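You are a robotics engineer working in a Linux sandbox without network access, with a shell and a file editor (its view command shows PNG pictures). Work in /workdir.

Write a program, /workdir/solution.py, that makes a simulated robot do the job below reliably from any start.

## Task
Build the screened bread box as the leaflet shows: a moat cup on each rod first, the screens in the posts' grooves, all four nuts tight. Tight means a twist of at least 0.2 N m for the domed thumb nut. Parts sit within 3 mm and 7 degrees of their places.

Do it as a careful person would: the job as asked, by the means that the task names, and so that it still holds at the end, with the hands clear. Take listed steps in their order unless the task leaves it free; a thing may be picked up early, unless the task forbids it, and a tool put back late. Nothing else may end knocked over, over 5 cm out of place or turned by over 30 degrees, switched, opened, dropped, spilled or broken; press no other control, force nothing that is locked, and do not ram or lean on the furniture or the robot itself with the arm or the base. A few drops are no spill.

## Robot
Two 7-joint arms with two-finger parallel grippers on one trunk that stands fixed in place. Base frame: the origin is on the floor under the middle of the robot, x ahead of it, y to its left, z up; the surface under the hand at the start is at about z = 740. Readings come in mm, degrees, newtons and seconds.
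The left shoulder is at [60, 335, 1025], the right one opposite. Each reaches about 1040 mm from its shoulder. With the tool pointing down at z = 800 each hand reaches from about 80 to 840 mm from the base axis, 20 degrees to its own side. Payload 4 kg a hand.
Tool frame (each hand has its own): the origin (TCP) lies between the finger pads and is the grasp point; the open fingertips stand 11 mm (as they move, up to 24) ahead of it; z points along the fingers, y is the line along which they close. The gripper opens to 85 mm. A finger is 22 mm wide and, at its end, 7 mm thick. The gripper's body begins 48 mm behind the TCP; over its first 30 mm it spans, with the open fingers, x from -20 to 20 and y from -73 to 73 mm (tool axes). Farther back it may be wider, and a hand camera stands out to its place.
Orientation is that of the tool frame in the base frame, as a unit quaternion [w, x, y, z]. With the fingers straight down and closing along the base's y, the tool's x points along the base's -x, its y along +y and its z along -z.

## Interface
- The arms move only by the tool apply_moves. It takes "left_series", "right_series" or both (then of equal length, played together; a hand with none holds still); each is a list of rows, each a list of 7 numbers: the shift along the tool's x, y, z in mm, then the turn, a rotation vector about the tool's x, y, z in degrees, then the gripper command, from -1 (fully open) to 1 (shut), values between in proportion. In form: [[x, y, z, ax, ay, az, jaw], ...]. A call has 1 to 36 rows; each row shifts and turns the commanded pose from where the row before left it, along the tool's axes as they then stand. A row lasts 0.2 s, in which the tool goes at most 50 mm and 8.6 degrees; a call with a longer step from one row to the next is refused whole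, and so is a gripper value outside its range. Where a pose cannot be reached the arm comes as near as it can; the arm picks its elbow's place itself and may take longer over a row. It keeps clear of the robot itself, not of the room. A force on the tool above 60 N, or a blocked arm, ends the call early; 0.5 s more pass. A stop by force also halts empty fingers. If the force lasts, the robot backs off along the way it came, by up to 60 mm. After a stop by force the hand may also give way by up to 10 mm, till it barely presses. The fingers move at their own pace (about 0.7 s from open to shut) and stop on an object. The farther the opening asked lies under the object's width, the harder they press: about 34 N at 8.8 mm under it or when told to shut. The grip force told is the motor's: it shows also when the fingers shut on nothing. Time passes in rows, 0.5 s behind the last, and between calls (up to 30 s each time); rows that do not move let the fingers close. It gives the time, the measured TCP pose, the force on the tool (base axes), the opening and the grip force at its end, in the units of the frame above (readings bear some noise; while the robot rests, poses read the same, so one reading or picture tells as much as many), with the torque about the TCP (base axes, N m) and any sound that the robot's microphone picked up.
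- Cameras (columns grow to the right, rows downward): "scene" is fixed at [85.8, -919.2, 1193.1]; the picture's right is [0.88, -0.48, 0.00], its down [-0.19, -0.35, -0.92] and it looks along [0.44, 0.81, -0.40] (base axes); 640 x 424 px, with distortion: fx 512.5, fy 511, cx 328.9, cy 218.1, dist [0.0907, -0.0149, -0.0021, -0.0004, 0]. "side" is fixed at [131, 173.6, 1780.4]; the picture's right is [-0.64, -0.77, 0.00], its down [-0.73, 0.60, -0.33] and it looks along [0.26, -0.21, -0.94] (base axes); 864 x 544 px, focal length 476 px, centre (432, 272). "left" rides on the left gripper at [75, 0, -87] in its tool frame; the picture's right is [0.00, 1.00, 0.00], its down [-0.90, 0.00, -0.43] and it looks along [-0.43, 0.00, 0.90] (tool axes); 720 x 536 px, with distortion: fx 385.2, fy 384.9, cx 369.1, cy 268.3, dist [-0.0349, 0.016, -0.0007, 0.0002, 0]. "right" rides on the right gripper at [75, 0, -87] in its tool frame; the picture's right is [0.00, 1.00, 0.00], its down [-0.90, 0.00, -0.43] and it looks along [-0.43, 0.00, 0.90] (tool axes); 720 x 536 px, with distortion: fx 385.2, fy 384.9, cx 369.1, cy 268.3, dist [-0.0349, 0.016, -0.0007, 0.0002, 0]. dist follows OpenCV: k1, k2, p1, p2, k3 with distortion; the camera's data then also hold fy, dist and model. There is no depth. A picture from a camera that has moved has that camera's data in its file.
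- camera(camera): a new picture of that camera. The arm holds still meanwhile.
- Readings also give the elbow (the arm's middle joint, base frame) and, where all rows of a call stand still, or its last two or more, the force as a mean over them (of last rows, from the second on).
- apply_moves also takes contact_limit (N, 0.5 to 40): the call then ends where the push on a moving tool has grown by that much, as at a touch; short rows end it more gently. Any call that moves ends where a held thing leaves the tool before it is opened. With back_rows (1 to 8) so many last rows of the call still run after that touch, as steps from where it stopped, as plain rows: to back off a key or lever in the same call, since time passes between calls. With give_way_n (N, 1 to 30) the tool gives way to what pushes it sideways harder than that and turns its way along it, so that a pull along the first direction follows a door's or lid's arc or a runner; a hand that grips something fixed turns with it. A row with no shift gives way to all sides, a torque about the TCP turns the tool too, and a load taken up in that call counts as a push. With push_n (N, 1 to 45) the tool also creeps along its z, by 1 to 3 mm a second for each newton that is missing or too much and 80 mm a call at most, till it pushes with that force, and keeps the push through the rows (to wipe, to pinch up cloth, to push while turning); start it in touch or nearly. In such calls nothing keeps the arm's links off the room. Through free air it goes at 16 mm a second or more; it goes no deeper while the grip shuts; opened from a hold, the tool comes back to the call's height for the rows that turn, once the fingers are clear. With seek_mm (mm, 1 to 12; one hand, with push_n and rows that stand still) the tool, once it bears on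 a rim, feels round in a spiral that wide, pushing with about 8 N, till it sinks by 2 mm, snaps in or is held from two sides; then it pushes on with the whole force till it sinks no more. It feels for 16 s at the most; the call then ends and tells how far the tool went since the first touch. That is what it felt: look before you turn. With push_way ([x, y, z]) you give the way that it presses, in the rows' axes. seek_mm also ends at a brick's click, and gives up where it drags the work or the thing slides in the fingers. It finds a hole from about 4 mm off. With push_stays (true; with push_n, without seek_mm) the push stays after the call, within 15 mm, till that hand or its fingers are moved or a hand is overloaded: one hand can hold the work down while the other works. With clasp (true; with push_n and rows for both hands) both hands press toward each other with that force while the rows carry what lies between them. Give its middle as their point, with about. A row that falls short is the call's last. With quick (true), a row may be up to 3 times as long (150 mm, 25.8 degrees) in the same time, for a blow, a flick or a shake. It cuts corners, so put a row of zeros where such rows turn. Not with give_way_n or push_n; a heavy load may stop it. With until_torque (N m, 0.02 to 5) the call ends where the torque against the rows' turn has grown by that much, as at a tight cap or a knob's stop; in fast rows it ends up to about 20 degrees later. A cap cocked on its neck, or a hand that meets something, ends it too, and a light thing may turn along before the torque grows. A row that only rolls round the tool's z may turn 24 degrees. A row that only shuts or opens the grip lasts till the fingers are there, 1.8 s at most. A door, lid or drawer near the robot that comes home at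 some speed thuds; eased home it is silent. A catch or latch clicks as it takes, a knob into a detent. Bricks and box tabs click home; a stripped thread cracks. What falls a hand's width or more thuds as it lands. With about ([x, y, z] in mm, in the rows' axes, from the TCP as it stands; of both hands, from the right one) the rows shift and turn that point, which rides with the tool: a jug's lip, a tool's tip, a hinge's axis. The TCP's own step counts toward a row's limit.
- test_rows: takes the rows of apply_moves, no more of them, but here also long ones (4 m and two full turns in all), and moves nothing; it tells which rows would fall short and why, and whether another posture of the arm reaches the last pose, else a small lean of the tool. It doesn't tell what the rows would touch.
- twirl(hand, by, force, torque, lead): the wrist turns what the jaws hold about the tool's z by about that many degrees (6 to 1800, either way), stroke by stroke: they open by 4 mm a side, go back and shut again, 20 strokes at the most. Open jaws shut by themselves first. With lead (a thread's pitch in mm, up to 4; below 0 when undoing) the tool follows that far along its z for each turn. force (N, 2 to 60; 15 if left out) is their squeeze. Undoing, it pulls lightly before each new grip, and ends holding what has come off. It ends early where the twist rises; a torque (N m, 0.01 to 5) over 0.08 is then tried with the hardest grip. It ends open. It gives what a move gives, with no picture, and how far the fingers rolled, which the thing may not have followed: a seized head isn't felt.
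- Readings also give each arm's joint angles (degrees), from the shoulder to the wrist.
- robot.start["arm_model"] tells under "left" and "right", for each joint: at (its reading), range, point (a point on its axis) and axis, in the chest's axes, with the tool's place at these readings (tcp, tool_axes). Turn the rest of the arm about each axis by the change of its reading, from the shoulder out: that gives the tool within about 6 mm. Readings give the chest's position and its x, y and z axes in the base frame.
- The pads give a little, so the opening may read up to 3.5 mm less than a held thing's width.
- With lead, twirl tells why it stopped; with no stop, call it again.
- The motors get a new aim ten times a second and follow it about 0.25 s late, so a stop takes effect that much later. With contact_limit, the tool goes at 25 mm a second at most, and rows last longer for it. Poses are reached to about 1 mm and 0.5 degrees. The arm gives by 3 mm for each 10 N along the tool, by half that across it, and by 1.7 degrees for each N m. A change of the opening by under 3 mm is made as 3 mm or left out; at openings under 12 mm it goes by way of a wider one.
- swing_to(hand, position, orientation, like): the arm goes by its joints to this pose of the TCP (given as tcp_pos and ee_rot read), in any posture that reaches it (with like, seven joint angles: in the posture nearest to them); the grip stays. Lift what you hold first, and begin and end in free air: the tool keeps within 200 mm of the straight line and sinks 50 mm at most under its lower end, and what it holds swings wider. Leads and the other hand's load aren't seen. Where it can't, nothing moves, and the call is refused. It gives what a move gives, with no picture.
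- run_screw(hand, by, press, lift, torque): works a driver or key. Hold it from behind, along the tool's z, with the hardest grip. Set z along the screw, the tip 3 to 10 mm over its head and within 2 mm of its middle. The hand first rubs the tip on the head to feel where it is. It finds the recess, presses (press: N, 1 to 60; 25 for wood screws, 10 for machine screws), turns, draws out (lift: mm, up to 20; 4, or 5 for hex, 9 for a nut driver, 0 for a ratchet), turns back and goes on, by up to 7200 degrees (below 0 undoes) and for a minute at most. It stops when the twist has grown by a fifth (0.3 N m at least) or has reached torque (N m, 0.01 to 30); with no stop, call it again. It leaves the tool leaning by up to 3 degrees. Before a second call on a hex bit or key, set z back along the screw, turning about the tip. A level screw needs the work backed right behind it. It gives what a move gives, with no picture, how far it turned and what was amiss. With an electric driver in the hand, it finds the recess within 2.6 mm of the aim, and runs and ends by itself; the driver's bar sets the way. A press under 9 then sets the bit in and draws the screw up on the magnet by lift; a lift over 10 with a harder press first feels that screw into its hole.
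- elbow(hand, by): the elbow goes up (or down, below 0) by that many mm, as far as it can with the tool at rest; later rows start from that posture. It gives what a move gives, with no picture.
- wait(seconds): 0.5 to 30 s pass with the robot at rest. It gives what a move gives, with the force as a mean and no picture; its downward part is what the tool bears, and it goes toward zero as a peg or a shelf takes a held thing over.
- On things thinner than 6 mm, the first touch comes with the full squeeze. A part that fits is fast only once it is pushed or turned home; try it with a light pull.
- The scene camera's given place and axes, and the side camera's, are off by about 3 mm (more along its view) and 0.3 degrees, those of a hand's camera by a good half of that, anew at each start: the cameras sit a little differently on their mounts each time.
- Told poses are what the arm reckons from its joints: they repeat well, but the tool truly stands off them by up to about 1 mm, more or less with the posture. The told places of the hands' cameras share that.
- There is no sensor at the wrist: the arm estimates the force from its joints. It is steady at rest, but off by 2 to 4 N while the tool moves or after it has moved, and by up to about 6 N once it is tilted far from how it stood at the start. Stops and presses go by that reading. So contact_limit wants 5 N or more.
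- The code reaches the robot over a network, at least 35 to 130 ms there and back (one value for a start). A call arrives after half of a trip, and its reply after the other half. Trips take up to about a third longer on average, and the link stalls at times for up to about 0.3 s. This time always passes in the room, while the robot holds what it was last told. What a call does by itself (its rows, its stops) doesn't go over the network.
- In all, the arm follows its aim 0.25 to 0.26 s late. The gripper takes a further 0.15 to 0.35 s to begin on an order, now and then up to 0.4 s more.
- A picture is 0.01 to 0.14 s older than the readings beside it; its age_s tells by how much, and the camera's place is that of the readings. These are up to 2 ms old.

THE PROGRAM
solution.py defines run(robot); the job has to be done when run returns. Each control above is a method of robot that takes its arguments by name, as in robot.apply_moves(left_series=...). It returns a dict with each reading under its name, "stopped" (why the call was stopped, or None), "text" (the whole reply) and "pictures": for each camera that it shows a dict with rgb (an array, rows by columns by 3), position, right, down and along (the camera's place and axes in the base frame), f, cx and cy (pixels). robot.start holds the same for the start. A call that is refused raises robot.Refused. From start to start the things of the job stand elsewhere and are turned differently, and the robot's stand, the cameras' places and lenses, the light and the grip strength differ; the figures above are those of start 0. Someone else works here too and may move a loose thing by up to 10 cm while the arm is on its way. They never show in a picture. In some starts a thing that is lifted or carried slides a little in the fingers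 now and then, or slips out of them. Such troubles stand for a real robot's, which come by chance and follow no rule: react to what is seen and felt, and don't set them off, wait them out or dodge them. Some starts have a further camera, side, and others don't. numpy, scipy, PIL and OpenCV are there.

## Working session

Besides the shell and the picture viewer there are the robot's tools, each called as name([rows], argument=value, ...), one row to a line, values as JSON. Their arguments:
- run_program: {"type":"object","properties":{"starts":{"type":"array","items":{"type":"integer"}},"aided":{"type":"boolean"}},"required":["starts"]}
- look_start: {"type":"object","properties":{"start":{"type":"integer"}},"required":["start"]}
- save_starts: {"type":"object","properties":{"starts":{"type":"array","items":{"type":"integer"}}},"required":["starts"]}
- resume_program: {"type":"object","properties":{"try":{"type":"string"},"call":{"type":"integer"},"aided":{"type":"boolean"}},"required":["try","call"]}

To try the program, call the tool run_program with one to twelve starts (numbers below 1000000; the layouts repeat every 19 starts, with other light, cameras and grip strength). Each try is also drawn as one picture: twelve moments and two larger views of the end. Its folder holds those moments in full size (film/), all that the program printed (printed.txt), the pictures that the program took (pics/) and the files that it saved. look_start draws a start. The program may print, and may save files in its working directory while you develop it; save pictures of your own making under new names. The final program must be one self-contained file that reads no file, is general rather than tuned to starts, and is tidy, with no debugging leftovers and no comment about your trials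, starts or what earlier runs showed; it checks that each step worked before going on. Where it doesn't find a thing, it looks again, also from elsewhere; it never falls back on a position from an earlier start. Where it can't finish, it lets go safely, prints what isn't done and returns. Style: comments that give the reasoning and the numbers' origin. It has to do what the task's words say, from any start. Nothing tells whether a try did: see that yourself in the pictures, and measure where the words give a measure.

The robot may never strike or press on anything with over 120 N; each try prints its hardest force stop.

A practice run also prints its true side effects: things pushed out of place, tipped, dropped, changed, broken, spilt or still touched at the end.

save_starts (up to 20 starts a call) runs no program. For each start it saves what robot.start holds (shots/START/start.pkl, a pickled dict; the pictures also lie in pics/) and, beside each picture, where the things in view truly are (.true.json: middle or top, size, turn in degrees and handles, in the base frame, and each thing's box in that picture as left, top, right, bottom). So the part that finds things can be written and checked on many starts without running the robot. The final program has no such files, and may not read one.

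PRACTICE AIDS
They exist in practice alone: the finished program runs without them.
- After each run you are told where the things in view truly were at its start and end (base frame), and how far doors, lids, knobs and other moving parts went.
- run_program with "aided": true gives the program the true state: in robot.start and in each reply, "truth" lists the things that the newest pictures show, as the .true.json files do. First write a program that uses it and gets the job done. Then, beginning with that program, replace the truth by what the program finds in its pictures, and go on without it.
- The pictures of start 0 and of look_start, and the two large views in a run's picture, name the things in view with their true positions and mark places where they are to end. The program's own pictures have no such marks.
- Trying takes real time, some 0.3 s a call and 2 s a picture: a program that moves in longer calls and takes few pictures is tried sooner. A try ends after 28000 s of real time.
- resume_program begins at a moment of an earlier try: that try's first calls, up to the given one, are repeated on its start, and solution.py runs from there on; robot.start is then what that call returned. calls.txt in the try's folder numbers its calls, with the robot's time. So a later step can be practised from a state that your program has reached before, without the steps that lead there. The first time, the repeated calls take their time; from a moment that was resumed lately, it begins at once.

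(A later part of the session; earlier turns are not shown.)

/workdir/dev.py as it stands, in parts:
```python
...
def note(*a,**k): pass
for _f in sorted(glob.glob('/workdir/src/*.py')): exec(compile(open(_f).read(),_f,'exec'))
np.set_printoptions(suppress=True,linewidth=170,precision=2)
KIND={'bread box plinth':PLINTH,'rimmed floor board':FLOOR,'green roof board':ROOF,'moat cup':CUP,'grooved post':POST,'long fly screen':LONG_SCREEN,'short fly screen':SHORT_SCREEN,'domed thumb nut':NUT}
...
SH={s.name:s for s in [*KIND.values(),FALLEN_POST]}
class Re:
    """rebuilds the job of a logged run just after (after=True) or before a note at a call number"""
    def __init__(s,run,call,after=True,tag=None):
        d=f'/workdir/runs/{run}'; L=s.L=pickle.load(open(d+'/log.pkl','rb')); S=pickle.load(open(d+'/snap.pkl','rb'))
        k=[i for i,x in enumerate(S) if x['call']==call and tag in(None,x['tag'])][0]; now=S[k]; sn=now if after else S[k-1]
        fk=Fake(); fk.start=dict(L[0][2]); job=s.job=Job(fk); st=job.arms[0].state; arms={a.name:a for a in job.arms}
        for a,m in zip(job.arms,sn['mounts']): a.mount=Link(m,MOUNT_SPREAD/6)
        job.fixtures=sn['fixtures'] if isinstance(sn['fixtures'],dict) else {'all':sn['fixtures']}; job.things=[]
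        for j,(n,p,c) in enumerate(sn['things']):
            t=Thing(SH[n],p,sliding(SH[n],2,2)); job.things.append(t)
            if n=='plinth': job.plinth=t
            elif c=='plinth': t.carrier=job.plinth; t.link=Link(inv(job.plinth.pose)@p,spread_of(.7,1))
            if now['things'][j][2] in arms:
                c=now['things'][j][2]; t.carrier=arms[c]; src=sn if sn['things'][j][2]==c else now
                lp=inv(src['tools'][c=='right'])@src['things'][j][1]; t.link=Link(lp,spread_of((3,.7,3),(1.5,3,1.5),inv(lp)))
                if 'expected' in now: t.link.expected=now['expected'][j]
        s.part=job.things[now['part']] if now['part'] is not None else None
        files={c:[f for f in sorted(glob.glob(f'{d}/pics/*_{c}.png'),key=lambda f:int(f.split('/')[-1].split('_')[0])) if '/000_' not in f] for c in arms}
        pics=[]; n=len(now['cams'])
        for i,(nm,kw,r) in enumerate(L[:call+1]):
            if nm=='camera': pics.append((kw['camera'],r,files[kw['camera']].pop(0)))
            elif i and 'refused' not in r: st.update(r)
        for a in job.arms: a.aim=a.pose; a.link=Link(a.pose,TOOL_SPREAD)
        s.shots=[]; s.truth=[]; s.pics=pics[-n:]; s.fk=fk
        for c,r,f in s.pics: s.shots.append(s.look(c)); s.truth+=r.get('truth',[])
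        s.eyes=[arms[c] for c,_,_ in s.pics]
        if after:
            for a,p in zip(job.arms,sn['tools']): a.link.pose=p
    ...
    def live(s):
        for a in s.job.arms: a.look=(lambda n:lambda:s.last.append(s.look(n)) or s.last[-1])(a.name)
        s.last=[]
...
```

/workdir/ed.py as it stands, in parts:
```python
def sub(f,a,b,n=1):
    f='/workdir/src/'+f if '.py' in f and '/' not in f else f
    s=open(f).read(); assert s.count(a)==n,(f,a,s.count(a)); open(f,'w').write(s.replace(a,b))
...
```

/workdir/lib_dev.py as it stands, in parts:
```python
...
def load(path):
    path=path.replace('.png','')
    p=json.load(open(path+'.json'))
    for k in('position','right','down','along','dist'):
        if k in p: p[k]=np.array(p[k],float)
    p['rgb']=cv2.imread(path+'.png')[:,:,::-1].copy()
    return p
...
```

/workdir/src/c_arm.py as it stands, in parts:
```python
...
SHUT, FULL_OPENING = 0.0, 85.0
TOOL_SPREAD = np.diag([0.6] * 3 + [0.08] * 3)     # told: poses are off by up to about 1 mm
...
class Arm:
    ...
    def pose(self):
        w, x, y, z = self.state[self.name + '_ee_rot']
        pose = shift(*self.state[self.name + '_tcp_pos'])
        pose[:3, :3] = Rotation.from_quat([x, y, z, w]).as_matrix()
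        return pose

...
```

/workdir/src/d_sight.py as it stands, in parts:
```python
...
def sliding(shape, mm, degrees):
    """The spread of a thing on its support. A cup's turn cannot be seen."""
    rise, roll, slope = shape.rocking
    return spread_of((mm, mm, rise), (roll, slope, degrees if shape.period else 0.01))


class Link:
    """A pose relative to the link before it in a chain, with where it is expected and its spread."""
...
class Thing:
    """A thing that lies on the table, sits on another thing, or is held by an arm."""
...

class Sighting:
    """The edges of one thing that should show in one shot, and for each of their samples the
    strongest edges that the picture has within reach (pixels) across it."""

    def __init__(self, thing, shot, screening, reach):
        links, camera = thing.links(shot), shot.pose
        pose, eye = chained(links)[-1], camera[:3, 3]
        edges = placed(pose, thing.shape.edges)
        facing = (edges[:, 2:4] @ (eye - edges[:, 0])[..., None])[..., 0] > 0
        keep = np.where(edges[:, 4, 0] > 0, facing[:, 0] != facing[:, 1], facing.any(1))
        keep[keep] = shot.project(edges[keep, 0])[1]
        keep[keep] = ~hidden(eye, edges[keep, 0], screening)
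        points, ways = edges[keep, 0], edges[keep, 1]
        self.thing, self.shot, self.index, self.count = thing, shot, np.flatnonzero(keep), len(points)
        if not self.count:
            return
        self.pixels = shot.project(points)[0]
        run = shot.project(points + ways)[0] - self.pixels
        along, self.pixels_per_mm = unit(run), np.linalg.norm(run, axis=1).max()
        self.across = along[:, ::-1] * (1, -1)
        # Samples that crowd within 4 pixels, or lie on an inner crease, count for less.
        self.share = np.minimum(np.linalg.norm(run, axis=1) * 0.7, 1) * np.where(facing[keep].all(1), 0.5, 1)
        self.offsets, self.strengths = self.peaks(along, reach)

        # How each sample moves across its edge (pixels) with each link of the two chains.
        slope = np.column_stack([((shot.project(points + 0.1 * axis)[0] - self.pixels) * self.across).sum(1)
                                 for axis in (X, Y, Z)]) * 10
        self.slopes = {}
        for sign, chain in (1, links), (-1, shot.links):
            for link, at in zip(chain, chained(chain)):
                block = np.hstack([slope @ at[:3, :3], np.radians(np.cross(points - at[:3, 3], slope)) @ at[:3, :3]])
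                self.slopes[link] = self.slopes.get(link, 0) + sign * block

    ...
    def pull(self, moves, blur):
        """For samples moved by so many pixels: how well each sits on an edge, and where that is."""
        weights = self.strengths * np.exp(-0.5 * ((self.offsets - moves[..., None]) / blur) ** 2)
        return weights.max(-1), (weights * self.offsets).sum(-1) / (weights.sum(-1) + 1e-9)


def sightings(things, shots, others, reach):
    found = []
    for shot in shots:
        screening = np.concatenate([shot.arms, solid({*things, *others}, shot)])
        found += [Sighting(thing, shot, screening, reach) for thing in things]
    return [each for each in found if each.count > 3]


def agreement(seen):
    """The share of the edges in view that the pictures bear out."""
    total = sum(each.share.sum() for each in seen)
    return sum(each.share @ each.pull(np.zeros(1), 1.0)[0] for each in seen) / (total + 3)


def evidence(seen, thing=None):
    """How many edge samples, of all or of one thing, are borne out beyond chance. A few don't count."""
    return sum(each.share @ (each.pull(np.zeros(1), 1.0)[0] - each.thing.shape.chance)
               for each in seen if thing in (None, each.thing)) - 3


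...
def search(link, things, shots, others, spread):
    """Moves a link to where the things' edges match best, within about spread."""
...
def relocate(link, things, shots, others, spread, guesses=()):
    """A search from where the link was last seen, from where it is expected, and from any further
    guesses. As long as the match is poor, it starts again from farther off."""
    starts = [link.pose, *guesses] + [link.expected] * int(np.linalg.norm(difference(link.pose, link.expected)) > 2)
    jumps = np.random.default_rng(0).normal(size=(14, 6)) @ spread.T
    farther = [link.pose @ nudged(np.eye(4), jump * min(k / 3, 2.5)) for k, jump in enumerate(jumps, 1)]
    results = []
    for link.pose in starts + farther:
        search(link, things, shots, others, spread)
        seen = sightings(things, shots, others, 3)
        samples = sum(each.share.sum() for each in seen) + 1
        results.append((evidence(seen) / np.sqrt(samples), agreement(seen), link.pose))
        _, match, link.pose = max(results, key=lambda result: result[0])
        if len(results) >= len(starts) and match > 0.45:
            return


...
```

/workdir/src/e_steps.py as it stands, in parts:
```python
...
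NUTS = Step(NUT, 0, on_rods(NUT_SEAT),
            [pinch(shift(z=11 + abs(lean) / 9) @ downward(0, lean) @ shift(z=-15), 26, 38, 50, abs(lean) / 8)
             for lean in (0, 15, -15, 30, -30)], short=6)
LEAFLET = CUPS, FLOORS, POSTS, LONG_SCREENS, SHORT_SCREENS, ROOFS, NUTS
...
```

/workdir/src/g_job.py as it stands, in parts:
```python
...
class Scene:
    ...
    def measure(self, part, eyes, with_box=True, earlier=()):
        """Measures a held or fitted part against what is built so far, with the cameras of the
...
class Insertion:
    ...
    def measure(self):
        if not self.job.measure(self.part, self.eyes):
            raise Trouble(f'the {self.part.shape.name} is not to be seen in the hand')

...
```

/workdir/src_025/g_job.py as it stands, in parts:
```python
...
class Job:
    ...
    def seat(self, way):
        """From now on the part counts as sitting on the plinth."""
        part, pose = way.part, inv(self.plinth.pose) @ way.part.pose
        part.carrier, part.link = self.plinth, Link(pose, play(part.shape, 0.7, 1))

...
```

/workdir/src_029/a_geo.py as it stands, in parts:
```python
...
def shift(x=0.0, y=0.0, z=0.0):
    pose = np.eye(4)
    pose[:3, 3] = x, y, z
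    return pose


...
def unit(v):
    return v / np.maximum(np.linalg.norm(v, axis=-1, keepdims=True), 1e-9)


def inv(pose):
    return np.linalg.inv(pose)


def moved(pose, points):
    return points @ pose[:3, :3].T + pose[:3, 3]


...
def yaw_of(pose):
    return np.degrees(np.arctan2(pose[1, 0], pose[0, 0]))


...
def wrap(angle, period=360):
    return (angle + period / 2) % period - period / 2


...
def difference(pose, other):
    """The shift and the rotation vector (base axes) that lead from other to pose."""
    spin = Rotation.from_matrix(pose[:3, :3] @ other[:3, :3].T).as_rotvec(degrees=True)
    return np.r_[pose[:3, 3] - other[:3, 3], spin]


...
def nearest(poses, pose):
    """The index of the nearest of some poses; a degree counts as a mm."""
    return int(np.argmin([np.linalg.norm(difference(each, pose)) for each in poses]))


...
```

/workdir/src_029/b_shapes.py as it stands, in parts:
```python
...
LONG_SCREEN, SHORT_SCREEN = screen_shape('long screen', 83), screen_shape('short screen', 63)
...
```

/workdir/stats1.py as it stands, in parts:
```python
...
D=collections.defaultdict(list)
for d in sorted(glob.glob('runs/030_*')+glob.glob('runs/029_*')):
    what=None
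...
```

```bash
cd /workdir && cat track2.py; echo ----; cat redo.py; echo ----; cat xstart.py | head -30; echo ---; cat exp/stop.py; echo ---; cat exp/tight.py; echo; cat par.sh; grep -l "true-est" runs/0[23]*/notes.txt | tr '\n' ' '
```

```text
from dev import *
run=sys.argv[1]; a,b=int(sys.argv[2]),int(sys.argv[3])
L=pickle.load(open(f'runs/{run}/log.pkl','rb')); st=dict(L[0][2]); arms={n:Arm(None,n,st) for n in('left','right')}
cmd={n:arms[n].pose for n in arms}
for i,(n,k,r) in enumerate(L[1:],1):
    if 'refused' in r: continue
    if n!='camera': st.update(r)
    if n=='swing_to':
        w,x,y,z=k['orientation']; P=shift(*k['position']); P[:3,:3]=Rotation.from_quat([x,y,z,w]).as_matrix(); h=k['hand']; cmd[h]=P
    elif n=='apply_moves':
        h='left' if 'left_series' in k else 'right'
        for row in k[h+'_series']: cmd[h]=cmd[h]@nudged(np.eye(4),np.round(row[:6],1))
        if r['stopped']: cmd[h]=arms[h].pose
    else: continue
    if a<=i<=b: print(i,n[:5],h[0],len(k.get(h+'_series',[])),cmd[h][:3,3].round(1),difference(arms[h].pose,cmd[h]),r[h+'_force'],r[h+'_ft_torque'],r[h+'_width'],(r['stopped'] or '')[:30])
----
from dev import *
import dev
def note(tag,job=None,shots=(),part=None,**k): print('  ',tag,k)
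dev.note=note
def terr(r,t):
    c=[np.array(x['centre'])-moved(t.pose,np.array([0,0,t.shape.height/2])) for x in r.truth if KIND.get(x['name']) is t.shape]
    return min(c,key=np.linalg.norm)[:2].round(1) if c else None
for a in sys.argv[1:]:
    run,call=a.split(':'); r=Re(run,int(call),after=False); r.live(); t0=time.time()
    r.job.measure(r.part,r.eyes); print(a,'part',terr(r,r.part),'plinth',terr(r,r.job.plinth),round(time.time()-t0,1),yaw_of(r.job.plinth.pose),tilt_of(r.job.plinth.pose),r.job.plinth.pose[2,3])
    r.show(shots=r.last,scale=1.15)
----
START0={'arm_model': {'left': {'at': [-3.54, 32.55, -39.3, 81.5, 20.86, 73.27, 142.69], 'range': [[-175.0, 175.0], [-126.0, 126.0], [-175.0, 175.0], [2.0, 145.0], [-175.0, 175.0], [-117.0, 117.0], [-175.0, 175.0]], 'point': [[60.0, 330.0, -128.4], [59.7, 335.4, 0.0], [172.3, 348.7, 177.3], [282.2, 350.6, 356.8], [437.9, 224.5, 299.1], [518.5, 162.8, 268.7], [518.5, 162.7, 101.2]], 'axis': [[0.0, 0.0, -1.0], [-0.0618, 0.9981, 0.0], [0.5371, 0.0332, 0.8429], [0.485, 0.8054, -0.3408], [0.7619, -0.5805, -0.2873], [0.6061, 0.7954, 0.0002], [0.0005, -0.0001, -1.0]], 'slides': [False, False, False, False, False, False, False], 'tcp': [518.5, 162.7, -40.8], 'tool_axes': [[-1.0, -0.0001, -0.0005], [-0.0001, 1.0, -0.0001], [0.0005, -0.0001, -1.0]]}, 'right': {'at': [-41.32, 35.54, -82.75, 88.01, 35.3, 87.41, 138.36], 'range': [[-175.0, 175.0], [-126.0, 126.0], [-175.0, 175.0], [2.0, 145.0], [-175.0, 175.0], [-117.0, 117.0], [-175.0, 175.0]], 'point': [[60.0, -330.0, -128.4], [56.5, -334.0, 0.0], [144.1, -419.6, 171.2], [232.6, -496.3, 346.1], [384.9, -354.0, 340.3], [463.9, -283.6, 335.6], [463.9, -283.6, 168.1]], 'axis': [[0.0, 0.0, 1.0], [0.6603, 0.751, 0.0], [-0.4365, 0.3838, -0.8137], [-0.5228, 0.6278, 0.5766], [-0.7469,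 -0.6634, 0.045], [-0.6641, 0.7477, -0.0008], [-0.0006, 0.0005, 1.0]], 'slides': [False, False, False, False, False, False, False], 'tcp': [464.0, -283.7, 26.1], 'tool_axes': [[-1.0, 0.0005, -0.0006], [0.0005, 1.0, -0.0005], [0.0006, -0.0005, -1.0]]}}, 'chest position': [0.1, 0.1, 1024.8], 'chest axes': [[1.0, 0.0004, 0.0], [-0.0004, 1.0, 0.0], [0.0, 0.0, 1.0]]}
---

_fit=Job.fit_part
def _fp(self,step):
    if sum(map(len,self.seated.values()))>=2: raise Trouble('enough')
    _fit(self,step)
Job.fit_part=_fp
---

def run(robot):
    job = Job(robot); job.draw_in(); job.free_hands(); job.survey()
    for _ in range(4):
        if len(job.seated[NUTS]) < 2:
            job.fit_part(NUTS)
    for k, (number, nut) in enumerate(job.seated[NUTS].items()):
        arm, joints, grip, spin, sweep = plan_strokes(job.arms, nut, job.obstacles(nut), job.doubts)
        note('way', what='strokes', arm=arm.name, seat=number, grip=NUTS.grips.index(grip), sweep=sweep)
        def stroke():
            return [arm.aim_for(pose) for pose in stroking(upright(nut.pose[:3, 3], yaw_of(nut.pose)) @ spin, grip, sweep)]
        def ft(): return np.r_[arm.state[arm.name+'_force'], arm.state[arm.name+'_ft_torque']].round(2)
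        def tr():
            arm.look()
            T=_R.log[-1][2].get('truth',[])
            t=min([t for t in T if 'nut' in t['name']],key=lambda t:np.linalg.norm(np.array(t['centre'])-nut.pose[:3,3]))
            p=[t for t in T if 'plinth' in t['name']]
            return {a:b for a,b in t.items() if a not in('name','box','size')}, [(q['centre'],q.get('turn')) for q in p]
        job.travel(arm, joints)
        arm.go(shift(z=45) @ stroke()[0], opening=38)
        job.measure(nut, [arm])
        poses = stroke()
        arm.follow([(poses[0], 38)], 10)
        note('truth', t=tr())
        stops=0
        for s in range(int(7.5*360/sweep)):
            f0=ft(); arm.grip(SHUT); f1=ft(); w=arm.width
            stopped = arm.move(*poses[1:], until_torque=(0.25, 0.4)[k])
            f2=ft(); w2=arm.width; turned=wrap(yaw_of(poses[0])-yaw_of(arm.pose))
            arm.grip(36)
            note('stroke', s=s, f0=f0, f1=f1, f2=f2, w=(w,w2), turned=round(turned), stopped=stopped and stopped[:80])
            if stopped or s%4==3: note('truth', t=tr())
            stops = stops+1 if stopped else 0
            if stops==3: break
            done=int(np.argmin([np.linalg.norm(difference(p,arm.aim)) for p in poses]))
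            arm.go(*poses[max(done-1,0)::-1])
        arm.go(raised(arm.aim, HIGH))
    job.park_both()

#!/bin/sh
# par.sh script "args 1" "args 2"
export OMP_NUM_THREADS=1 OPENBLAS_NUM_THREADS=1
python3 $1 $2 > o1.txt 2>&1 &
python3 $1 $3 > o2.txt 2>&1
wait; cat o1.txt o2.txt
runs/022_start1/notes.txt runs/023_start0/notes.txt runs/023_start1/notes.txt runs/023_start11/notes.txt runs/023_start2/notes.txt runs/023_start5/notes.txt runs/023_start6/notes.txt runs/024_start0/notes.txt runs/024_start1/notes.txt runs/024_start2/notes.txt runs/024_start6/notes.txt runs/025_start0/notes.txt runs/025_start1/notes.txt runs/025_start2/notes.txt runs/025_start3/notes.txt runs/025_start6/notes.txt runs/025_start9/notes.txt runs/027_start12/notes.txt runs/027_start13/notes.txt runs/027_start14/notes.txt runs/027_start18/notes.txt runs/027_start2/notes.txt runs/027_start4/notes.txt runs/028_start12/notes.txt runs/028_start3/notes.txt runs/028_start5/notes.txt runs/028_start9/notes.txt 
```

```bash
cd /workdir && cat > slides.py <<'E'
from dev import *
for d in sorted(glob.glob('runs/030_*')+glob.glob('runs/029_*')):
    S=pickle.load(open(d+'/snap.pkl','rb')); last=None; out=[]
    for s in S:
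        if s['tag']!='measure' or s['part'] is None: continue
        n,p,c=s['things'][s['part']]
        if c not in('left','right'): last=None; continue
        if len(s['cams'])<2 and n not in ('cup','post','nut'): continue
        link=inv(s['tools'][c=='right'])@p; e=difference(inv(s['expected'][s['part']])@link,np.eye(4))
        if n in('cup','nut'): e[5]=0
        if last is None: last=np.zeros(6)
        if np.linalg.norm(e-last)>3.5: out.append(f"{s['call']}{n[:5]}{e.round().astype(int).tolist()}".replace(' ',''))
        last=e
    print(d[5:],*out)
E
python slides.py
```

```text
029_start45 179floor[9,2,1,0,0,1] 191floor[-6,5,2,0,-1,0] 452short[0,-2,-12,-1,0,0] 455short[0,-1,-6,-1,0,0] 458short[1,1,1,0,0,0] 524roof[-2,1,-2,1,-1,-1] 535roof[-5,-1,-1,-1,0,1]
029_start48 171floor[6,1,-1,0,1,1] 183floor[-2,4,2,0,-1,1] 400long[0,1,-14,1,0,0] 403long[1,0,-3,0,0,0] 406long[0,1,-14,1,0,0] 409long[1,0,-4,0,0,0] 423long[7,1,-3,0,-4,0] 472short[-2,-3,-1,-2,1,0] 527roof[-13,3,-4,0,-2,-1] 538roof[6,-3,-1,-1,0,1] 593nut[3,0,-1,1,-5,0] 596nut[1,0,0,0,-2,0] 621nut[-1,0,-1,0,6,0] 624nut[0,0,-1,0,1,0] 650nut[-1,0,0,0,4,0]
029_start49 51cup[0,0,-2,0,-4,0] 55cup[0,1,3,1,0,0]
029_start54 136cup[-1,0,-7,0,1,0] 189cup[0,1,-1,0,0,0] 233floor[8,3,2,0,-1,2] 245floor[-1,7,3,0,-1,1] 256floor[0,1,2,1,0,-3] 436post[0,-1,-5,1,0,0] 456long[3,2,2,1,-1,0] 505long[5,1,0,0,-3,0] 846short[-3,1,-5,0,3,0] 913roof[-8,-4,-4,0,-2,3] 925roof[-6,7,0,-1,0,-4] 1002nut[1,0,0,1,-4,0] 1005nut[0,0,0,-1,-1,0]
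030_start38 208floor[8,-2,0,0,0,0] 238post[-4,1,-36,0,3,1] 471short[1,0,-4,0,-1,0] 528roof[-7,1,-2,0,-1,0]
030_start39 171floor[7,1,0,0,0,1] 182floor[8,0,5,0,-3,1] 381long[4,1,0,1,-2,0] 528roof[-6,0,-1,0,-1,0]
030_start41 168floor[8,-2,0,0,0,0] 358long[5,-1,2,-1,-3,0] 459short[6,1,2,0,-3,0] 622roof[-8,0,-3,0,-2,0]
030_start43 224floor[7,0,0,0,0,1] 616roof[-7,1,-2,0,-1,-1]
030_start44 171floor[8,-1,1,0,0,0] 528roof[-7,0,-3,0,-1,0]
030_start46 207floor[9,-2,0,0,0,0] 381long[-2,3,0,2,0,0] 400long[-4,-1,-19,-1,0,0] 539roof[-7,1,-3,0,-2,0]
030_start47 169floor[7,-1,1,0,-1,0] 332long[-11,-1,0,0,1,0] 335long[12,-1,1,0,-7,0] 338long[32,0,8,0,-20,0] 341long[46,0,15,0,-29,0] 345long[50,5,-1,2,-31,1] 349long[48,-1,-2,-1,-31,0] 353long[50,5,-11,2,-28,2] 357long[53,5,-17,2,-28,2] 361long[60,-1,-6,-1,-32,0] 365long[63,-1,-3,-1,-34,0] 369long[64,-1,5,-1,-35,0] 721long[8,3,0,1,0,0] 855long[1,2,0,1,0,1]
030_start50 203floor[3,-4,1,0,-1,1] 214floor[4,0,0,0,0,-1] 224floor[1,1,3,2,0,0] 572long[3,-4,0,-2,0,0] 724roof[-7,5,-3,-1,-2,0]
030_start52 198floor[7,-3,1,0,0,0] 209floor[4,2,3,2,0,-1] 554roof[-6,-1,-2,0,-1,0] 568roof[-5,0,0,0,0,2]
030_start53 187floor[7,-1,0,0,0,-1] 413long[-4,0,0,0,0,0] 465long[-5,-1,-7,-1,1,0] 552short[-3,0,0,0,0,0] 603roof[-7,0,-2,0,-1,0] 705nut[-2,0,0,-1,4,0]
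030_start55 172floor[8,0,0,0,0,1] 492short[1,-7,1,-4,0,0] 535roof[-9,0,-9,0,-2,-1] 597roof[6,12,-2,-1,0,-1] 608roof[1,1,-2,0,-1,-1]
030_start68 209floor[7,0,1,0,0,1] 496short[0,4,-2,2,0,0] 603roof[-7,0,-1,0,-1,0]
```

```bash
cd /workdir && cp -r src src_030 && python - <<'E'
import re
s=open('dev.py').read()
s=s.replace("""        d=f'/workdir/runs/{run}'; L=s.L=pickle.load(open(d+'/log.pkl','rb')); S=pickle.load(open(d+'/snap.pkl','rb'))""","""        d=f'/workdir/runs/{run}'; L,S=logs(run); s.L=L""")
s=s.replace("class Re:","""@functools.lru_cache(2)
def logs(run): return [pickle.load(open(f'/workdir/runs/{run}/{n}.pkl','rb')) for n in('log','snap')]
class Re:""")
open('dev.py','w').write(s)
E
cat ed.py
cat > scrtest.py <<'E'
from dev import *
import dev
GR=float(os.environ.get('GR',0))
src=open('src/d_sight.py').read()
a=src.index('class Sighting'); b=src.index('def sightings')
exec(src[a:b].replace("(eye - edges[:, 0])[..., None])[..., 0] > 0","unit(eye - edges[:, 0])[..., None])[..., 0] > GR"),dev.__dict__); dev.GR=GR
out=[]
for run in sys.argv[2:]:
  for d in sorted(glob.glob('runs/'+run)):
    run=d[5:]; L,S=logs(run); prev=None
    for s in S:
        if s['tag']!='measure' or s['part'] is None: continue
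        n,p,c=s['things'][s['part']]
        if 'screen' not in n or c not in('left','right') or len(s['cams'])<2 or p[2,3]<895 : continue
        if run=='030_start47' and s['call']>345: continue
        r=Re(run,s['call']); job,part,shots=r.job,r.part,r.shots; link=part.link; rec=link.pose; E=link.expected
        C=[]
        for p in [rec,E]+[rec@shift(x,0,z) for x,z in((10.6,0),(-10.6,0),(0,10.6),(0,-10.6),(0,-21))]:
            link.pose=p; search(link,[part],shots,job.things,link.spread)
            seen=sightings([part],shots,job.things,3)
            C.append((difference(inv(rec)@link.pose,np.eye(4)),difference(inv(E)@link.pose,np.eye(4)),[(e.share.sum(),e.share@e.pull(np.zeros(1),1.0)[0]) for e in seen]))
        out.append((run,s['call'],C))
pickle.dump(out,open(sys.argv[1],'wb'))
E
export OMP_NUM_THREADS=1 OPENBLAS_NUM_THREADS=1
time (GR=0 python scrtest.py w1.pkl '030_*' '029_*' & GR=0.05 python scrtest.py w2.pkl '030_*' '029_*'; wait)
```

```text
def sub(f,a,b,n=1):
    f='/workdir/src/'+f if '.py' in f and '/' not in f else f
    s=open(f).read(); assert s.count(a)==n,(f,a,s.count(a)); open(f,'w').write(s.replace(a,b))
def between(f,a,b,new):
    f='/workdir/src/'+f; s=open(f).read(); i=s.index(a); j=s.index(b,i+1) if b else len(s); open(f,'w').write(s[:i]+new+s[j:])
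real	1m45.281s
user	3m24.262s
sys	0m1.464s
```

```bash
cd /workdir && cat > t.py <<'E'
import pickle,numpy as np
np.set_printoptions(suppress=True,linewidth=170,precision=1)
def ev(S): n=sum(a for a,_ in S); return (sum(b for _,b in S)-0.27*n-3)/np.sqrt(n+1)
def ag(S): n=sum(a for a,_ in S); return sum(b for _,b in S)/(n+3)*10
def per(S): return sum((b-0.27*a)/np.sqrt(a+1) for a,b in S)
def neutral(S): return sum(b-0.45*a for a,b in S)/10
for f in('w1.pkl','w2.pkl'):
    D=pickle.load(open(f,'rb'))
    for sc in ev,ag,per,neutral:
        M=[]
        for run,call,C in D:
            near=[sc(c[2]) for c in C if np.linalg.norm(c[0][[0,2]])<4]; far=[sc(c[2]) for c in C if np.linalg.norm(c[0][[0,2]])>=4]
            if near and far: M.append((round(float(max(near)-max(far)),2),run[4:]+':'+str(call)))
        M.sort(); print(f,sc.__name__,len(M),np.percentile([m[0] for m in M],[10,50]),*[f'{a}@{b}' for a,b in M[:9]])
E
python t.py
```

```text
w1.pkl ev 282 [0.7 1.4] -0.92@start45:455 -0.42@start47:332 -0.29@start45:452 -0.02@start41:537 0.03@start38:407 0.26@start39:462 0.28@start39:374 0.33@start54:456 0.42@start46:403
w1.pkl ag 282 [0.5 1. ] -1.18@start45:455 -0.73@start45:452 -0.64@start47:332 -0.03@start38:407 0.11@start54:456 0.24@start54:651 0.26@start54:465 0.29@start54:654 0.38@start54:626
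w1.pkl per 282 [0.9 1.8] -1.17@start45:455 -0.41@start45:452 -0.4@start47:332 -0.08@start41:537 -0.07@start38:407 0.3@start39:462 0.31@start53:458 0.45@start54:456 0.47@start46:403
w1.pkl neutral 282 [1.  1.8] -1.45@start45:455 -0.64@start47:332 -0.45@start45:452 0.05@start41:537 0.17@start38:407 0.37@start39:462 0.39@start54:456 0.47@start39:374 0.59@start46:403
w2.pkl ev 281 [0.8 1.4] -0.86@start45:452 -0.45@start47:332 0.15@start38:407 0.4@start54:456 0.42@start46:403 0.48@start39:392 0.48@start54:465 0.51@start39:377 0.57@start43:433
w2.pkl ag 281 [0.6 1. ] -1.06@start45:452 -0.65@start47:332 -0.03@start38:407 0.12@start54:456 0.26@start54:465 0.36@start43:433 0.36@start54:654 0.4@start54:459 0.4@start54:626
w2.pkl per 281 [1.  1.9] -1.12@start45:452 -0.44@start47:332 0.38@start38:407 0.47@start46:403 0.52@start54:456 0.64@start54:492 0.65@start48:365 0.68@start45:487 0.69@start48:368
w2.pkl neutral 281 [1.  1.8] -1.15@start45:452 -0.68@start47:332 0.17@start38:407 0.47@start54:456 0.59@start46:403 0.68@start54:465 0.7@start54:492 0.71@start39:377 0.72@start48:491
```

```bash
cd /workdir && python - <<'E'
s=open('dev.py').read()
s=s.replace("for _f in sorted(glob.glob('/workdir/src/*.py'))","for _f in sorted(glob.glob('/workdir/'+os.environ.get('SRC','src')+'/*.py'))")
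s=s.replace("""        s.part=job.things[now['part']] if now['part'] is not None else None
""","""        s.part=job.things[now['part']] if now['part'] is not None else None
        for t in job.things:
            if t.carrier is job.plinth and t is not s.part:
                step=[x for x in LEAFLET if x.shape is t.shape][0]
                c=[(n,seat@sp) for n,seat in enumerate(step.seats) for sp in t.shape.spins]; n,p=c[nearest([p for _,p in c],t.link.pose)]
                if np.linalg.norm((p-t.link.pose)[:2,3])<4 and abs((p-t.link.pose)[2,3])<4+4*(step is NUTS):
                    t.seat=t.link.pose if step is NUTS else p; job.seated[step][n]=t
""")
open('dev.py','w').write(s)
E
cat > regress.py <<'E'
from dev import *
out=[]
def terr(r,t):
    c=[(np.array(x['centre'])-moved(t.pose,np.array([0,0,t.shape.height/2])),x) for x in r.truth if KIND.get(x['name']) is t.shape]
    return min(c,key=lambda e:np.linalg.norm(e[0])) if c else (None,None)
for run in sys.argv[2:]:
  for d in sorted(glob.glob('runs/'+run)):
    run=d[5:]; L,S=logs(run); last=None
    for k,s in enumerate(S):
        if s['tag']!='measure' or s['part'] is None or not k: continue
        n,p,c=s['things'][s['part']]
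        if c not in('left','right') or len(s['cams'])!=2 or p[2,3]<900 or p[2,3]>1000 or len(S[k-1]['things'])!=len(s['things']): continue
        r=Re(run,s['call'],after=False,tag='measure'); r.live()
        try: ok=r.job.measure(r.part,r.eyes)
        except Trouble as e: ok=str(e)
        a,ta=terr(r,r.part); b,tb=terr(r,r.job.plinth)
        seen=sightings([r.part],r.last,r.job.things,3)
        out.append(dict(run=run,call=s['call'],name=n,ok=ok,err=None if a is None or b is None else (a-b)[:2],diff=difference(r.part.pose,p),match=[(e.count,agreement([e])) for e in seen],
            yaw=None if a is None or b is None else wrap((ta['yaw']-yaw_of(r.part.pose))-(tb['yaw']-yaw_of(r.job.plinth.pose)),90)))
pickle.dump(out,open(sys.argv[1],'wb'))
E
python - <<'E'
from ed import *
sub('d_sight.py',"""        facing = (edges[:, 2:4] @ (eye - edges[:, 0])[..., None])[..., 0] > 0
""","""        # The edges of a face that is seen at under 3 degrees run together, and would match anyhow.
        facing = (edges[:, 2:4] @ unit(eye - edges[:, 0])[..., None])[..., 0] > 0.05
""")
sub('d_sight.py',"""        samples = sum(each.share.sum() for each in seen) + 1
        results.append((evidence(seen) / np.sqrt(samples), agreement(seen), link.pose))
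        _, match, link.pose = max(results, key=lambda result: result[0])
""","""        views = [[each for each in seen if each.shot is shot] for shot in shots]
        score = sum(evidence(view) / np.sqrt(sum(each.share.sum() for each in view) + 9) for view in views)
        results.append((score, agreement(seen), link.pose))
        _, match, link.pose = max(results, key=lambda result: result[0])
""")
E
export OMP_NUM_THREADS=1 OPENBLAS_NUM_THREADS=1
time (SRC=src_030 python regress.py w1.pkl '028_*' '027_*' & python regress.py w2.pkl '028_*' '027_*'; wait)
```

```text
real	0m22.521s
user	0m42.087s
sys	0m1.858s
```

```bash
cd /workdir && cat > regsum.py <<'E'
import pickle,numpy as np,collections
np.set_printoptions(suppress=True,linewidth=170,precision=2)
for f in('w1.pkl','w2.pkl'):
    D=pickle.load(open(f,'rb')); G=collections.defaultdict(list)
    for d in D: G[d['name']].append(d)
    for n,v in G.items():
        e=np.array([np.linalg.norm(d['err']) for d in v if d['err'] is not None]); y=[abs(d['yaw']) for d in v if d['yaw'] is not None and n not in('cup','nut')]
        print(f,n,len(v),len(e),np.percentile(e,[50,90,100]) if len(e) else '',np.percentile(y,[50,90]) if y else '','notok',sum(d['ok'] is not True for d in v),
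          [f"{d['run']}:{d['call']}{d['diff'][:3].round()}" for d in v if np.linalg.norm(d['diff'][:3])>3][:6])
E
python regsum.py; export OMP_NUM_THREADS=1 OPENBLAS_NUM_THREADS=1
time (SRC=src_030 python regress.py w1.pkl '025_*' '028_*' '027_*' '023_*' & python regress.py w2.pkl '025_*' '028_*' '027_*' '023_*'; wait); python regsum.py
```

```text
w1.pkl cup 76 76 [ 0.82  1.43 12.76]  notok 76 []
w1.pkl floor board 32 32 [1.2  1.99 2.69] [0.24 0.92] notok 32 ['027_start13:190[-0. -1. -4.]']
w1.pkl post 74 74 [0.84 1.29 2.85] [0.23 1.18] notok 74 []
w1.pkl long screen 38 38 [1.11 1.56 2.58] [0.22 0.67] notok 38 ['027_start4:406[-4.  1.  1.]']
w1.pkl short screen 37 37 [0.69 1.19 1.49] [0.18 0.59] notok 37 []
w1.pkl roof 16 16 [1.07 1.6  2.4 ] [0.26 0.78] notok 16 []
w1.pkl nut 62 62 [140.93 350.15 571.04]  notok 62 []
w2.pkl cup 76 76 [ 0.82  1.43 12.76]  notok 76 []
w2.pkl floor board 32 32 [1.2  1.99 2.69] [0.24 0.92] notok 32 ['027_start13:190[-0. -1. -4.]']
w2.pkl post 74 74 [0.84 1.29 2.85] [0.23 1.18] notok 74 []
w2.pkl long screen 38 38 [1.11 1.56 2.58] [0.22 0.67] notok 38 ['027_start4:406[-4.  1.  1.]']
w2.pkl short screen 37 37 [0.69 1.19 1.49] [0.18 0.59] notok 37 []
w2.pkl roof 16 16 [1.07 1.6  2.4 ] [0.26 0.78] notok 16 []
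w2.pkl nut 62 62 [140.93 350.15 571.04]  notok 62 []
w1.pkl cup 217 217 [ 0.77  1.68 12.76]  notok 217 []
w1.pkl floor board 167 167 [ 1.36  2.45 10.26] [0.12 0.89] notok 167 ['025_start0:179[-3. -1. -4.]', '025_start0:182[ 4. -0.  1.]', '025_start0:188[-8.  1.  0.]', '025_start0:191[ 6. -1.  2.]', '025_start1:190[ 1. -0. -3.]', '027_start13:190[-0. -1. -4.]']
w1.pkl post 148 148 [0.82 1.39 2.85] [0.35 1.15] notok 148 ['025_start0:226[1. 0. 3.]']
w1.pkl long screen 65 65 [1.07 1.54 2.58] [0.22 0.7 ] notok 65 ['025_start1:413[-1.  2. -4.]', '025_start2:357[-1. -3. -4.]', '027_start4:406[-4.  1.  1.]']
w1.pkl short screen 88 88 [0.79 1.3  1.84] [0.25 0.68] notok 88 ['025_start0:425[-1. -0.  5.]', '025_start1:443[ 1.  1. -4.]', '025_start2:541[1. 0. 3.]', '025_start3:434[ 1.  1. -4.]', '025_start6:418[ 2.  0. -3.]', '025_start6:451[ 2. -0. -5.]']
w1.pkl roof 26 26 [1.05 2.55 5.83] [0.3  1.07] notok 26 ['025_start0:494[-4.  3. -2.]', '025_start6:490[ 4. -1.  3.]']
w1.pkl nut 94 94 [239.66 317.72 571.04]  notok 94 ['025_start0:527[-3.  4. -2.]', '025_start0:539[-1. -3.  1.]', '025_start0:542[ 1. 10. -4.]', '025_start0:548[ 1.  3. -1.]', '025_start0:551[-1. -0. -3.]', '025_start0:557[ 0.  3. -2.]']
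w2.pkl cup 217 217 [ 0.77  1.68 12.76]  notok 217 []
w2.pkl floor board 167 167 [ 1.36  2.45 10.26] [0.12 0.89] notok 167 ['025_start0:179[-3. -1. -4.]', '025_start0:182[ 4. -0.  1.]', '025_start0:188[-8.  1.  0.]', '025_start0:191[ 6. -1.  2.]', '025_start1:190[ 1. -0. -3.]', '027_start13:190[-0. -1. -4.]']
w2.pkl post 148 148 [0.82 1.39 2.85] [0.35 1.15] notok 148 ['025_start0:226[1. 0. 3.]']
w2.pkl long screen 65 65 [1.07 1.54 2.58] [0.22 0.7 ] notok 65 ['025_start1:413[-1.  2. -4.]', '025_start2:357[-1. -3. -4.]', '027_start4:406[-4.  1.  1.]']
w2.pkl short screen 88 88 [0.79 1.3  1.84] [0.25 0.68] notok 88 ['025_start0:425[-1. -0.  5.]', '025_start1:443[ 1.  1. -4.]', '025_start2:541[1. 0. 3.]', '025_start3:434[ 1.  1. -4.]', '025_start6:418[ 2.  0. -3.]', '025_start6:451[ 2. -0. -5.]']
w2.pkl roof 26 26 [1.05 2.55 5.83] [0.3  1.07] notok 26 ['025_start0:494[-4.  3. -2.]', '025_start6:490[ 4. -1.  3.]']
w2.pkl nut 94 94 [239.66 317.72 571.04]  notok 94 ['025_start0:527[-3.  4. -2.]', '025_start0:539[-1. -3.  1.]', '025_start0:542[ 1. 10. -4.]', '025_start0:548[ 1.  3. -1.]', '025_start0:551[-1. -0. -3.]', '025_start0:557[ 0.  3. -2.]']
real	0m51.118s
user	1m37.038s
sys	0m2.631s
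```

```bash
cd /workdir && python - <<'E'
from ed import *
sub('./dev.py',"""        for a in job.arms: a.aim=a.pose; a.link=Link(a.pose,TOOL_SPREAD)
""","""        for a in job.arms:
            a.aim=a.pose; a.link=Link(a.pose,TOOL_SPREAD)
            if any(t.carrier is a for t in job.things): a.opening=SHUT; a.grasped=a.width
""")
sub('./regress.py',"ok=r.job.measure(r.part,r.eyes)","ok=bool(r.job.measure(r.part,r.eyes))")
sub('./regress.py',"a is None or b is None else (a-b)","a is None or b is None or np.linalg.norm(a)>30 else (a-b)")
E
export OMP_NUM_THREADS=1 OPENBLAS_NUM_THREADS=1
time (SRC=src_030 python regress.py w1.pkl '028_*' '027_*' '025_start[369]' & python regress.py w2.pkl '028_*' '027_*' '025_start[369]'; wait); python regsum.py
```

```text
Still running in the background as job /tmp/bash_jobs.1000/fd250947eb8b (pid 10314).
```

```bash
cd /workdir; J=/tmp/bash_jobs.1000/fd250947eb8b; cat $J/rc 2>/dev/null; cat $J/stdout | cut -c1-260; cat $J/stderr | tail; ps aux | grep regress | head -3
```

```text
0
w1.pkl cup 116 116 [0.63 1.06 1.54]  notok 0 []
w1.pkl floor board 74 74 [0.86 1.76 2.31] [0.19 0.72] notok 0 []
w1.pkl post 109 109 [0.57 1.01 1.31] [0.46 1.38] notok 0 ['027_start12:379[  1.  -4. -25.]']
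w1.pkl long screen 46 46 [0.83 1.37 1.98] [0.23 0.67] notok 0 []
w1.pkl short screen 49 49 [0.7  1.1  1.63] [0.28 0.59] notok 0 ['025_start3:434[ -0.   3. -17.]']
w1.pkl roof 19 19 [0.96 1.45 1.67] [0.28 0.71] notok 0 []
w1.pkl nut 62 16 [0.65 1.26 1.42]  notok 0 []
w2.pkl cup 116 116 [0.63 1.04 1.52]  notok 0 []
w2.pkl floor board 74 74 [0.93 1.8  2.32] [0.19 0.7 ] notok 0 []
w2.pkl post 109 109 [0.62 1.01 1.36] [0.51 1.33] notok 0 ['027_start12:379[  1.  -4. -25.]']
w2.pkl long screen 46 46 [0.9  1.4  1.98] [0.23 0.67] notok 0 []
w2.pkl short screen 49 49 [0.69 1.04 1.71] [0.27 0.62] notok 0 []
w2.pkl roof 19 19 [0.89 1.4  1.62] [0.28 0.72] notok 0 []
w2.pkl nut 62 16 [0.68 1.24 1.37]  notok 0 []

real	10m6.373s
user	19m53.017s
sys	0m2.900s
agent    10344  0.0  0.0   4320  2636 ?        S    14:18   0:00 grep regress
```

```bash
cd /workdir && grep " survey " runs/030_start47/notes.txt | sed -e 's/ p[0-9]* t[0-9]* c[0-9]* survey//' -e 's/\(plint\|floor\|post\|cup\|roof\|nut\)([^)]*)//g' -e 's/  */ /g'; cat > t.py <<'E'
from dev import *
for a in sys.argv[1:]:
    run,call=a.split(':'); call=int(call) if call else [s['call'] for s in logs(run)[1] if s['tag']=='survey'][0]
    r=Re(run,call,tag='survey'); job=r.job; o=[]
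    for t in list(job.things):
        if t.shape in(LONG_SCREEN,SHORT_SCREEN) and t.carrier is None:
            res=[]; others=[x for x in job.things if x is not t]
            for sh in LONG_SCREEN,SHORT_SCREEN:
                best=[]
                for dx in([0] if sh is t.shape else [-20,0,20]):
                    c=Thing(sh,t.pose@shift(dx),sliding(sh,2,2)); search(c.link,[c],r.shots,others,sliding(sh,3,1.5))
                    seen=sightings([c],r.shots,others,3); best.append((round(float(agreement(seen)),2),round(float(evidence(seen)))))
                res.append(max(best))
            o.append(f"{t.shape.name[0]}:{res}".replace(' ',''))
    print(a,*o)
E
sh par.sh t.py "030_start47:404 030_start47:437 030_start47:509 030_start47:677 030_start47: 030_start38:" "030_start39: 030_start41: 030_start43: 030_start44: 030_start46: 030_start50:"
```

```text
 31 long (435,284,68) long (405,296,68) short(374,309,68) short(343,321,68) 
 404 long (405,296,68) long (351,340,68) short(374,309,68) short(438,283,68) 
 437 long (405,296,68) long (352,339,67) short(374,309,68) short(429,262,68) 
 472 long (405,297,68) long (381,328,68) short(343,322,68) short(435,284,70) 
 509 long (405,296,68) long (338,311,68) short(374,309,68) 
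 537 long (405,296,68) long (381,328,68) short(344,320,68) short(428,262,68) 
 573 long (405,296,68) long (351,340,68) short(374,309,68) short(435,282,68) 
 609 long (416,286,74) long (345,284,74) short(383,296,74) 
 637 long (403,291,75) long (355,324,75) short(383,296,74) 
 680 long (410,288,75) long (388,315,74) short(350,304,74) 
 708 long (408,288,74) long (345,284,74) short(383,295,74) 
 757 long (403,291,75) long (357,331,74) short(384,296,74) 
 785 long (409,288,75) long (380,285,74) short(352,312,74) 
 813 long (347,292,74) long (409,288,74) short(383,295,74) 
 841 long (404,291,75) long (357,331,75) short(383,296,74) 
 930 long (600,-11,-89) long (409,289,75) short(383,296,74) 
 958 long (600,-11,-88) long (416,286,74) short(383,296,74) 
 986 long (601,-10,-88) long (403,290,75) short(383,296,74) 
1014 long (600,-11,-89) long (409,289,74) short(383,296,74) 
1042 long (600,-11,-88) long (415,287,74) short(383,296,74) 
1070 long (600,-10,-88) long (406,300,74) short(383,296,74) 
1098 long (600,-11,-89) long (409,289,75) short(383,296,74) 
1126 long (600,-11,-88) long (408,289,74) short(383,296,74) 
030_start47:404 l:[(0.55,201),(0.56,156)] l:[(0.49,108),(0.63,135)] s:[(0.45,129),(0.58,177)] s:[(0.17,-53),(0.15,-54)]
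030_start47:437 l:[(0.52,121),(0.55,116)] l:[(0.47,99),(0.62,136)] s:[(0.37,63),(0.49,114)] s:[(0.09,-82),(0.09,-67)]
030_start47:509 l:[(0.52,183),(0.53,145)] l:[(0.51,112),(0.62,133)] s:[(0.47,141),(0.61,188)]
Traceback (most recent call last):
  File "/workdir/t.py", line 4, in <module>
    r=Re(run,call,tag='survey'); job=r.job; o=[]
  File "/workdir/dev.py", line 66, in __init__
    k=[i for i,x in enumerate(S) if x['call']==call and tag in(None,x['tag'])][0]; now=S[k]; sn=now if after else S[k-1]
      ~~~~~~~~~~~~~~~~~~~~~~~~~~~~~~~~~~~~~~~~~~~~~~~~~~~~~~~~~~~~~~~~~~~~~~~~^^^
IndexError: list index out of range
030_start39: l:[(0.54,218),(0.53,164)] l:[(0.63,199),(0.69,212)] s:[(0.46,151),(0.57,192)] s:[(0.37,81),(0.49,138)]
030_start41: l:[(0.5,172),(0.5,137)] l:[(0.46,140),(0.45,107)] s:[(0.48,126),(0.61,155)] s:[(0.48,123),(0.59,149)]
030_start43: l:[(0.53,194),(0.56,167)] l:[(0.67,197),(0.72,171)] s:[(0.36,66),(0.49,130)] s:[(0.42,113),(0.56,163)]
030_start44: l:[(0.58,232),(0.58,183)] l:[(0.44,112),(0.49,129)] s:[(0.51,122),(0.66,152)] s:[(0.42,110),(0.53,154)]
030_start46: l:[(0.6,184),(0.55,121)] l:[(0.61,240),(0.6,181)] s:[(0.41,101),(0.54,153)] s:[(0.39,87),(0.51,138)]
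030_start50: l:[(0.53,109),(0.52,95)] l:[(0.61,204),(0.56,145)] s:[(0.61,159),(0.64,177)] s:[(0.54,157),(0.56,160)]
```

```bash
cd /workdir && python - <<'E'
import glob,pickle,re
for d in sorted(glob.glob('runs/0[12]*')+glob.glob('runs/03*')):
    try: L=pickle.load(open(d+'/log.pkl','rb')); N=open(d+'/notes.txt').read().splitlines()
    except Exception: continue
    for i,(n,k,r) in enumerate(L):
        s=r.get('stopped') or ''
        if 'left the tool' in s:
            h='left' if 'left_series' in k else 'right'
            w=[re.search(r'what=(.*?) arm',l)[1] for l in N if 'way what' in l and 'arm' in l and int(l.split()[0])<=i]
            print(d[5:],i,w[-1:] ,h,r[h+'_tcp_pos'],L[i-1][2].get(h+'_tcp_pos'),len(k[h+'_series']),s[11:22],[l for l in r['text'].splitlines() if 'sound' in l or 'thud' in l])
E
grep -h "slipped out" runs/0[23]*/notes.txt | wc -l;  grep  "slipped out" runs/0[23]*/notes.txt | cut -c1-120; ls -d runs/02[3-9]* runs/03* | wc -l
```

```text
025_start9 344 ['post'] left [428.9, -299.7, 881.3] [428.4, -300.3, 837.1] 4 row 4 (left []
027_start12 336 ['post'] right [567.8, -231.5, 1038.1] [567.8, -232.3, 881.9] 7 row 7 (righ ['heard: thud']
028_start12 115 ['post'] right [567.5, -231.1, 987.2] [568.2, -231.5, 873.2] 7 row 5 (righ ['heard: thud']
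028_start9 182 ['fallen post'] right [414.4, -198.7, 997.2] None 21 row 19 (rig ['heard: thud']
030_start38 99 ['cup'] left [291.9, -205.1, 830.1] [292.4, -204.9, 784.5] 4 row 4 (left []
030_start43 97 ['cup'] left [277.4, -100.2, 829.5] [278.4, -100.7, 784.5] 4 row 4 (left []
030_start43 354 ['post'] left [338.1, -126.4, 940.5] [338.1, -126.5, 873.0] 7 row 3 (left []
030_start53 321 ['post'] left [378.7, -314.5, 1041.0] None 21 row 5 (left ['heard: thud']
0
44
```

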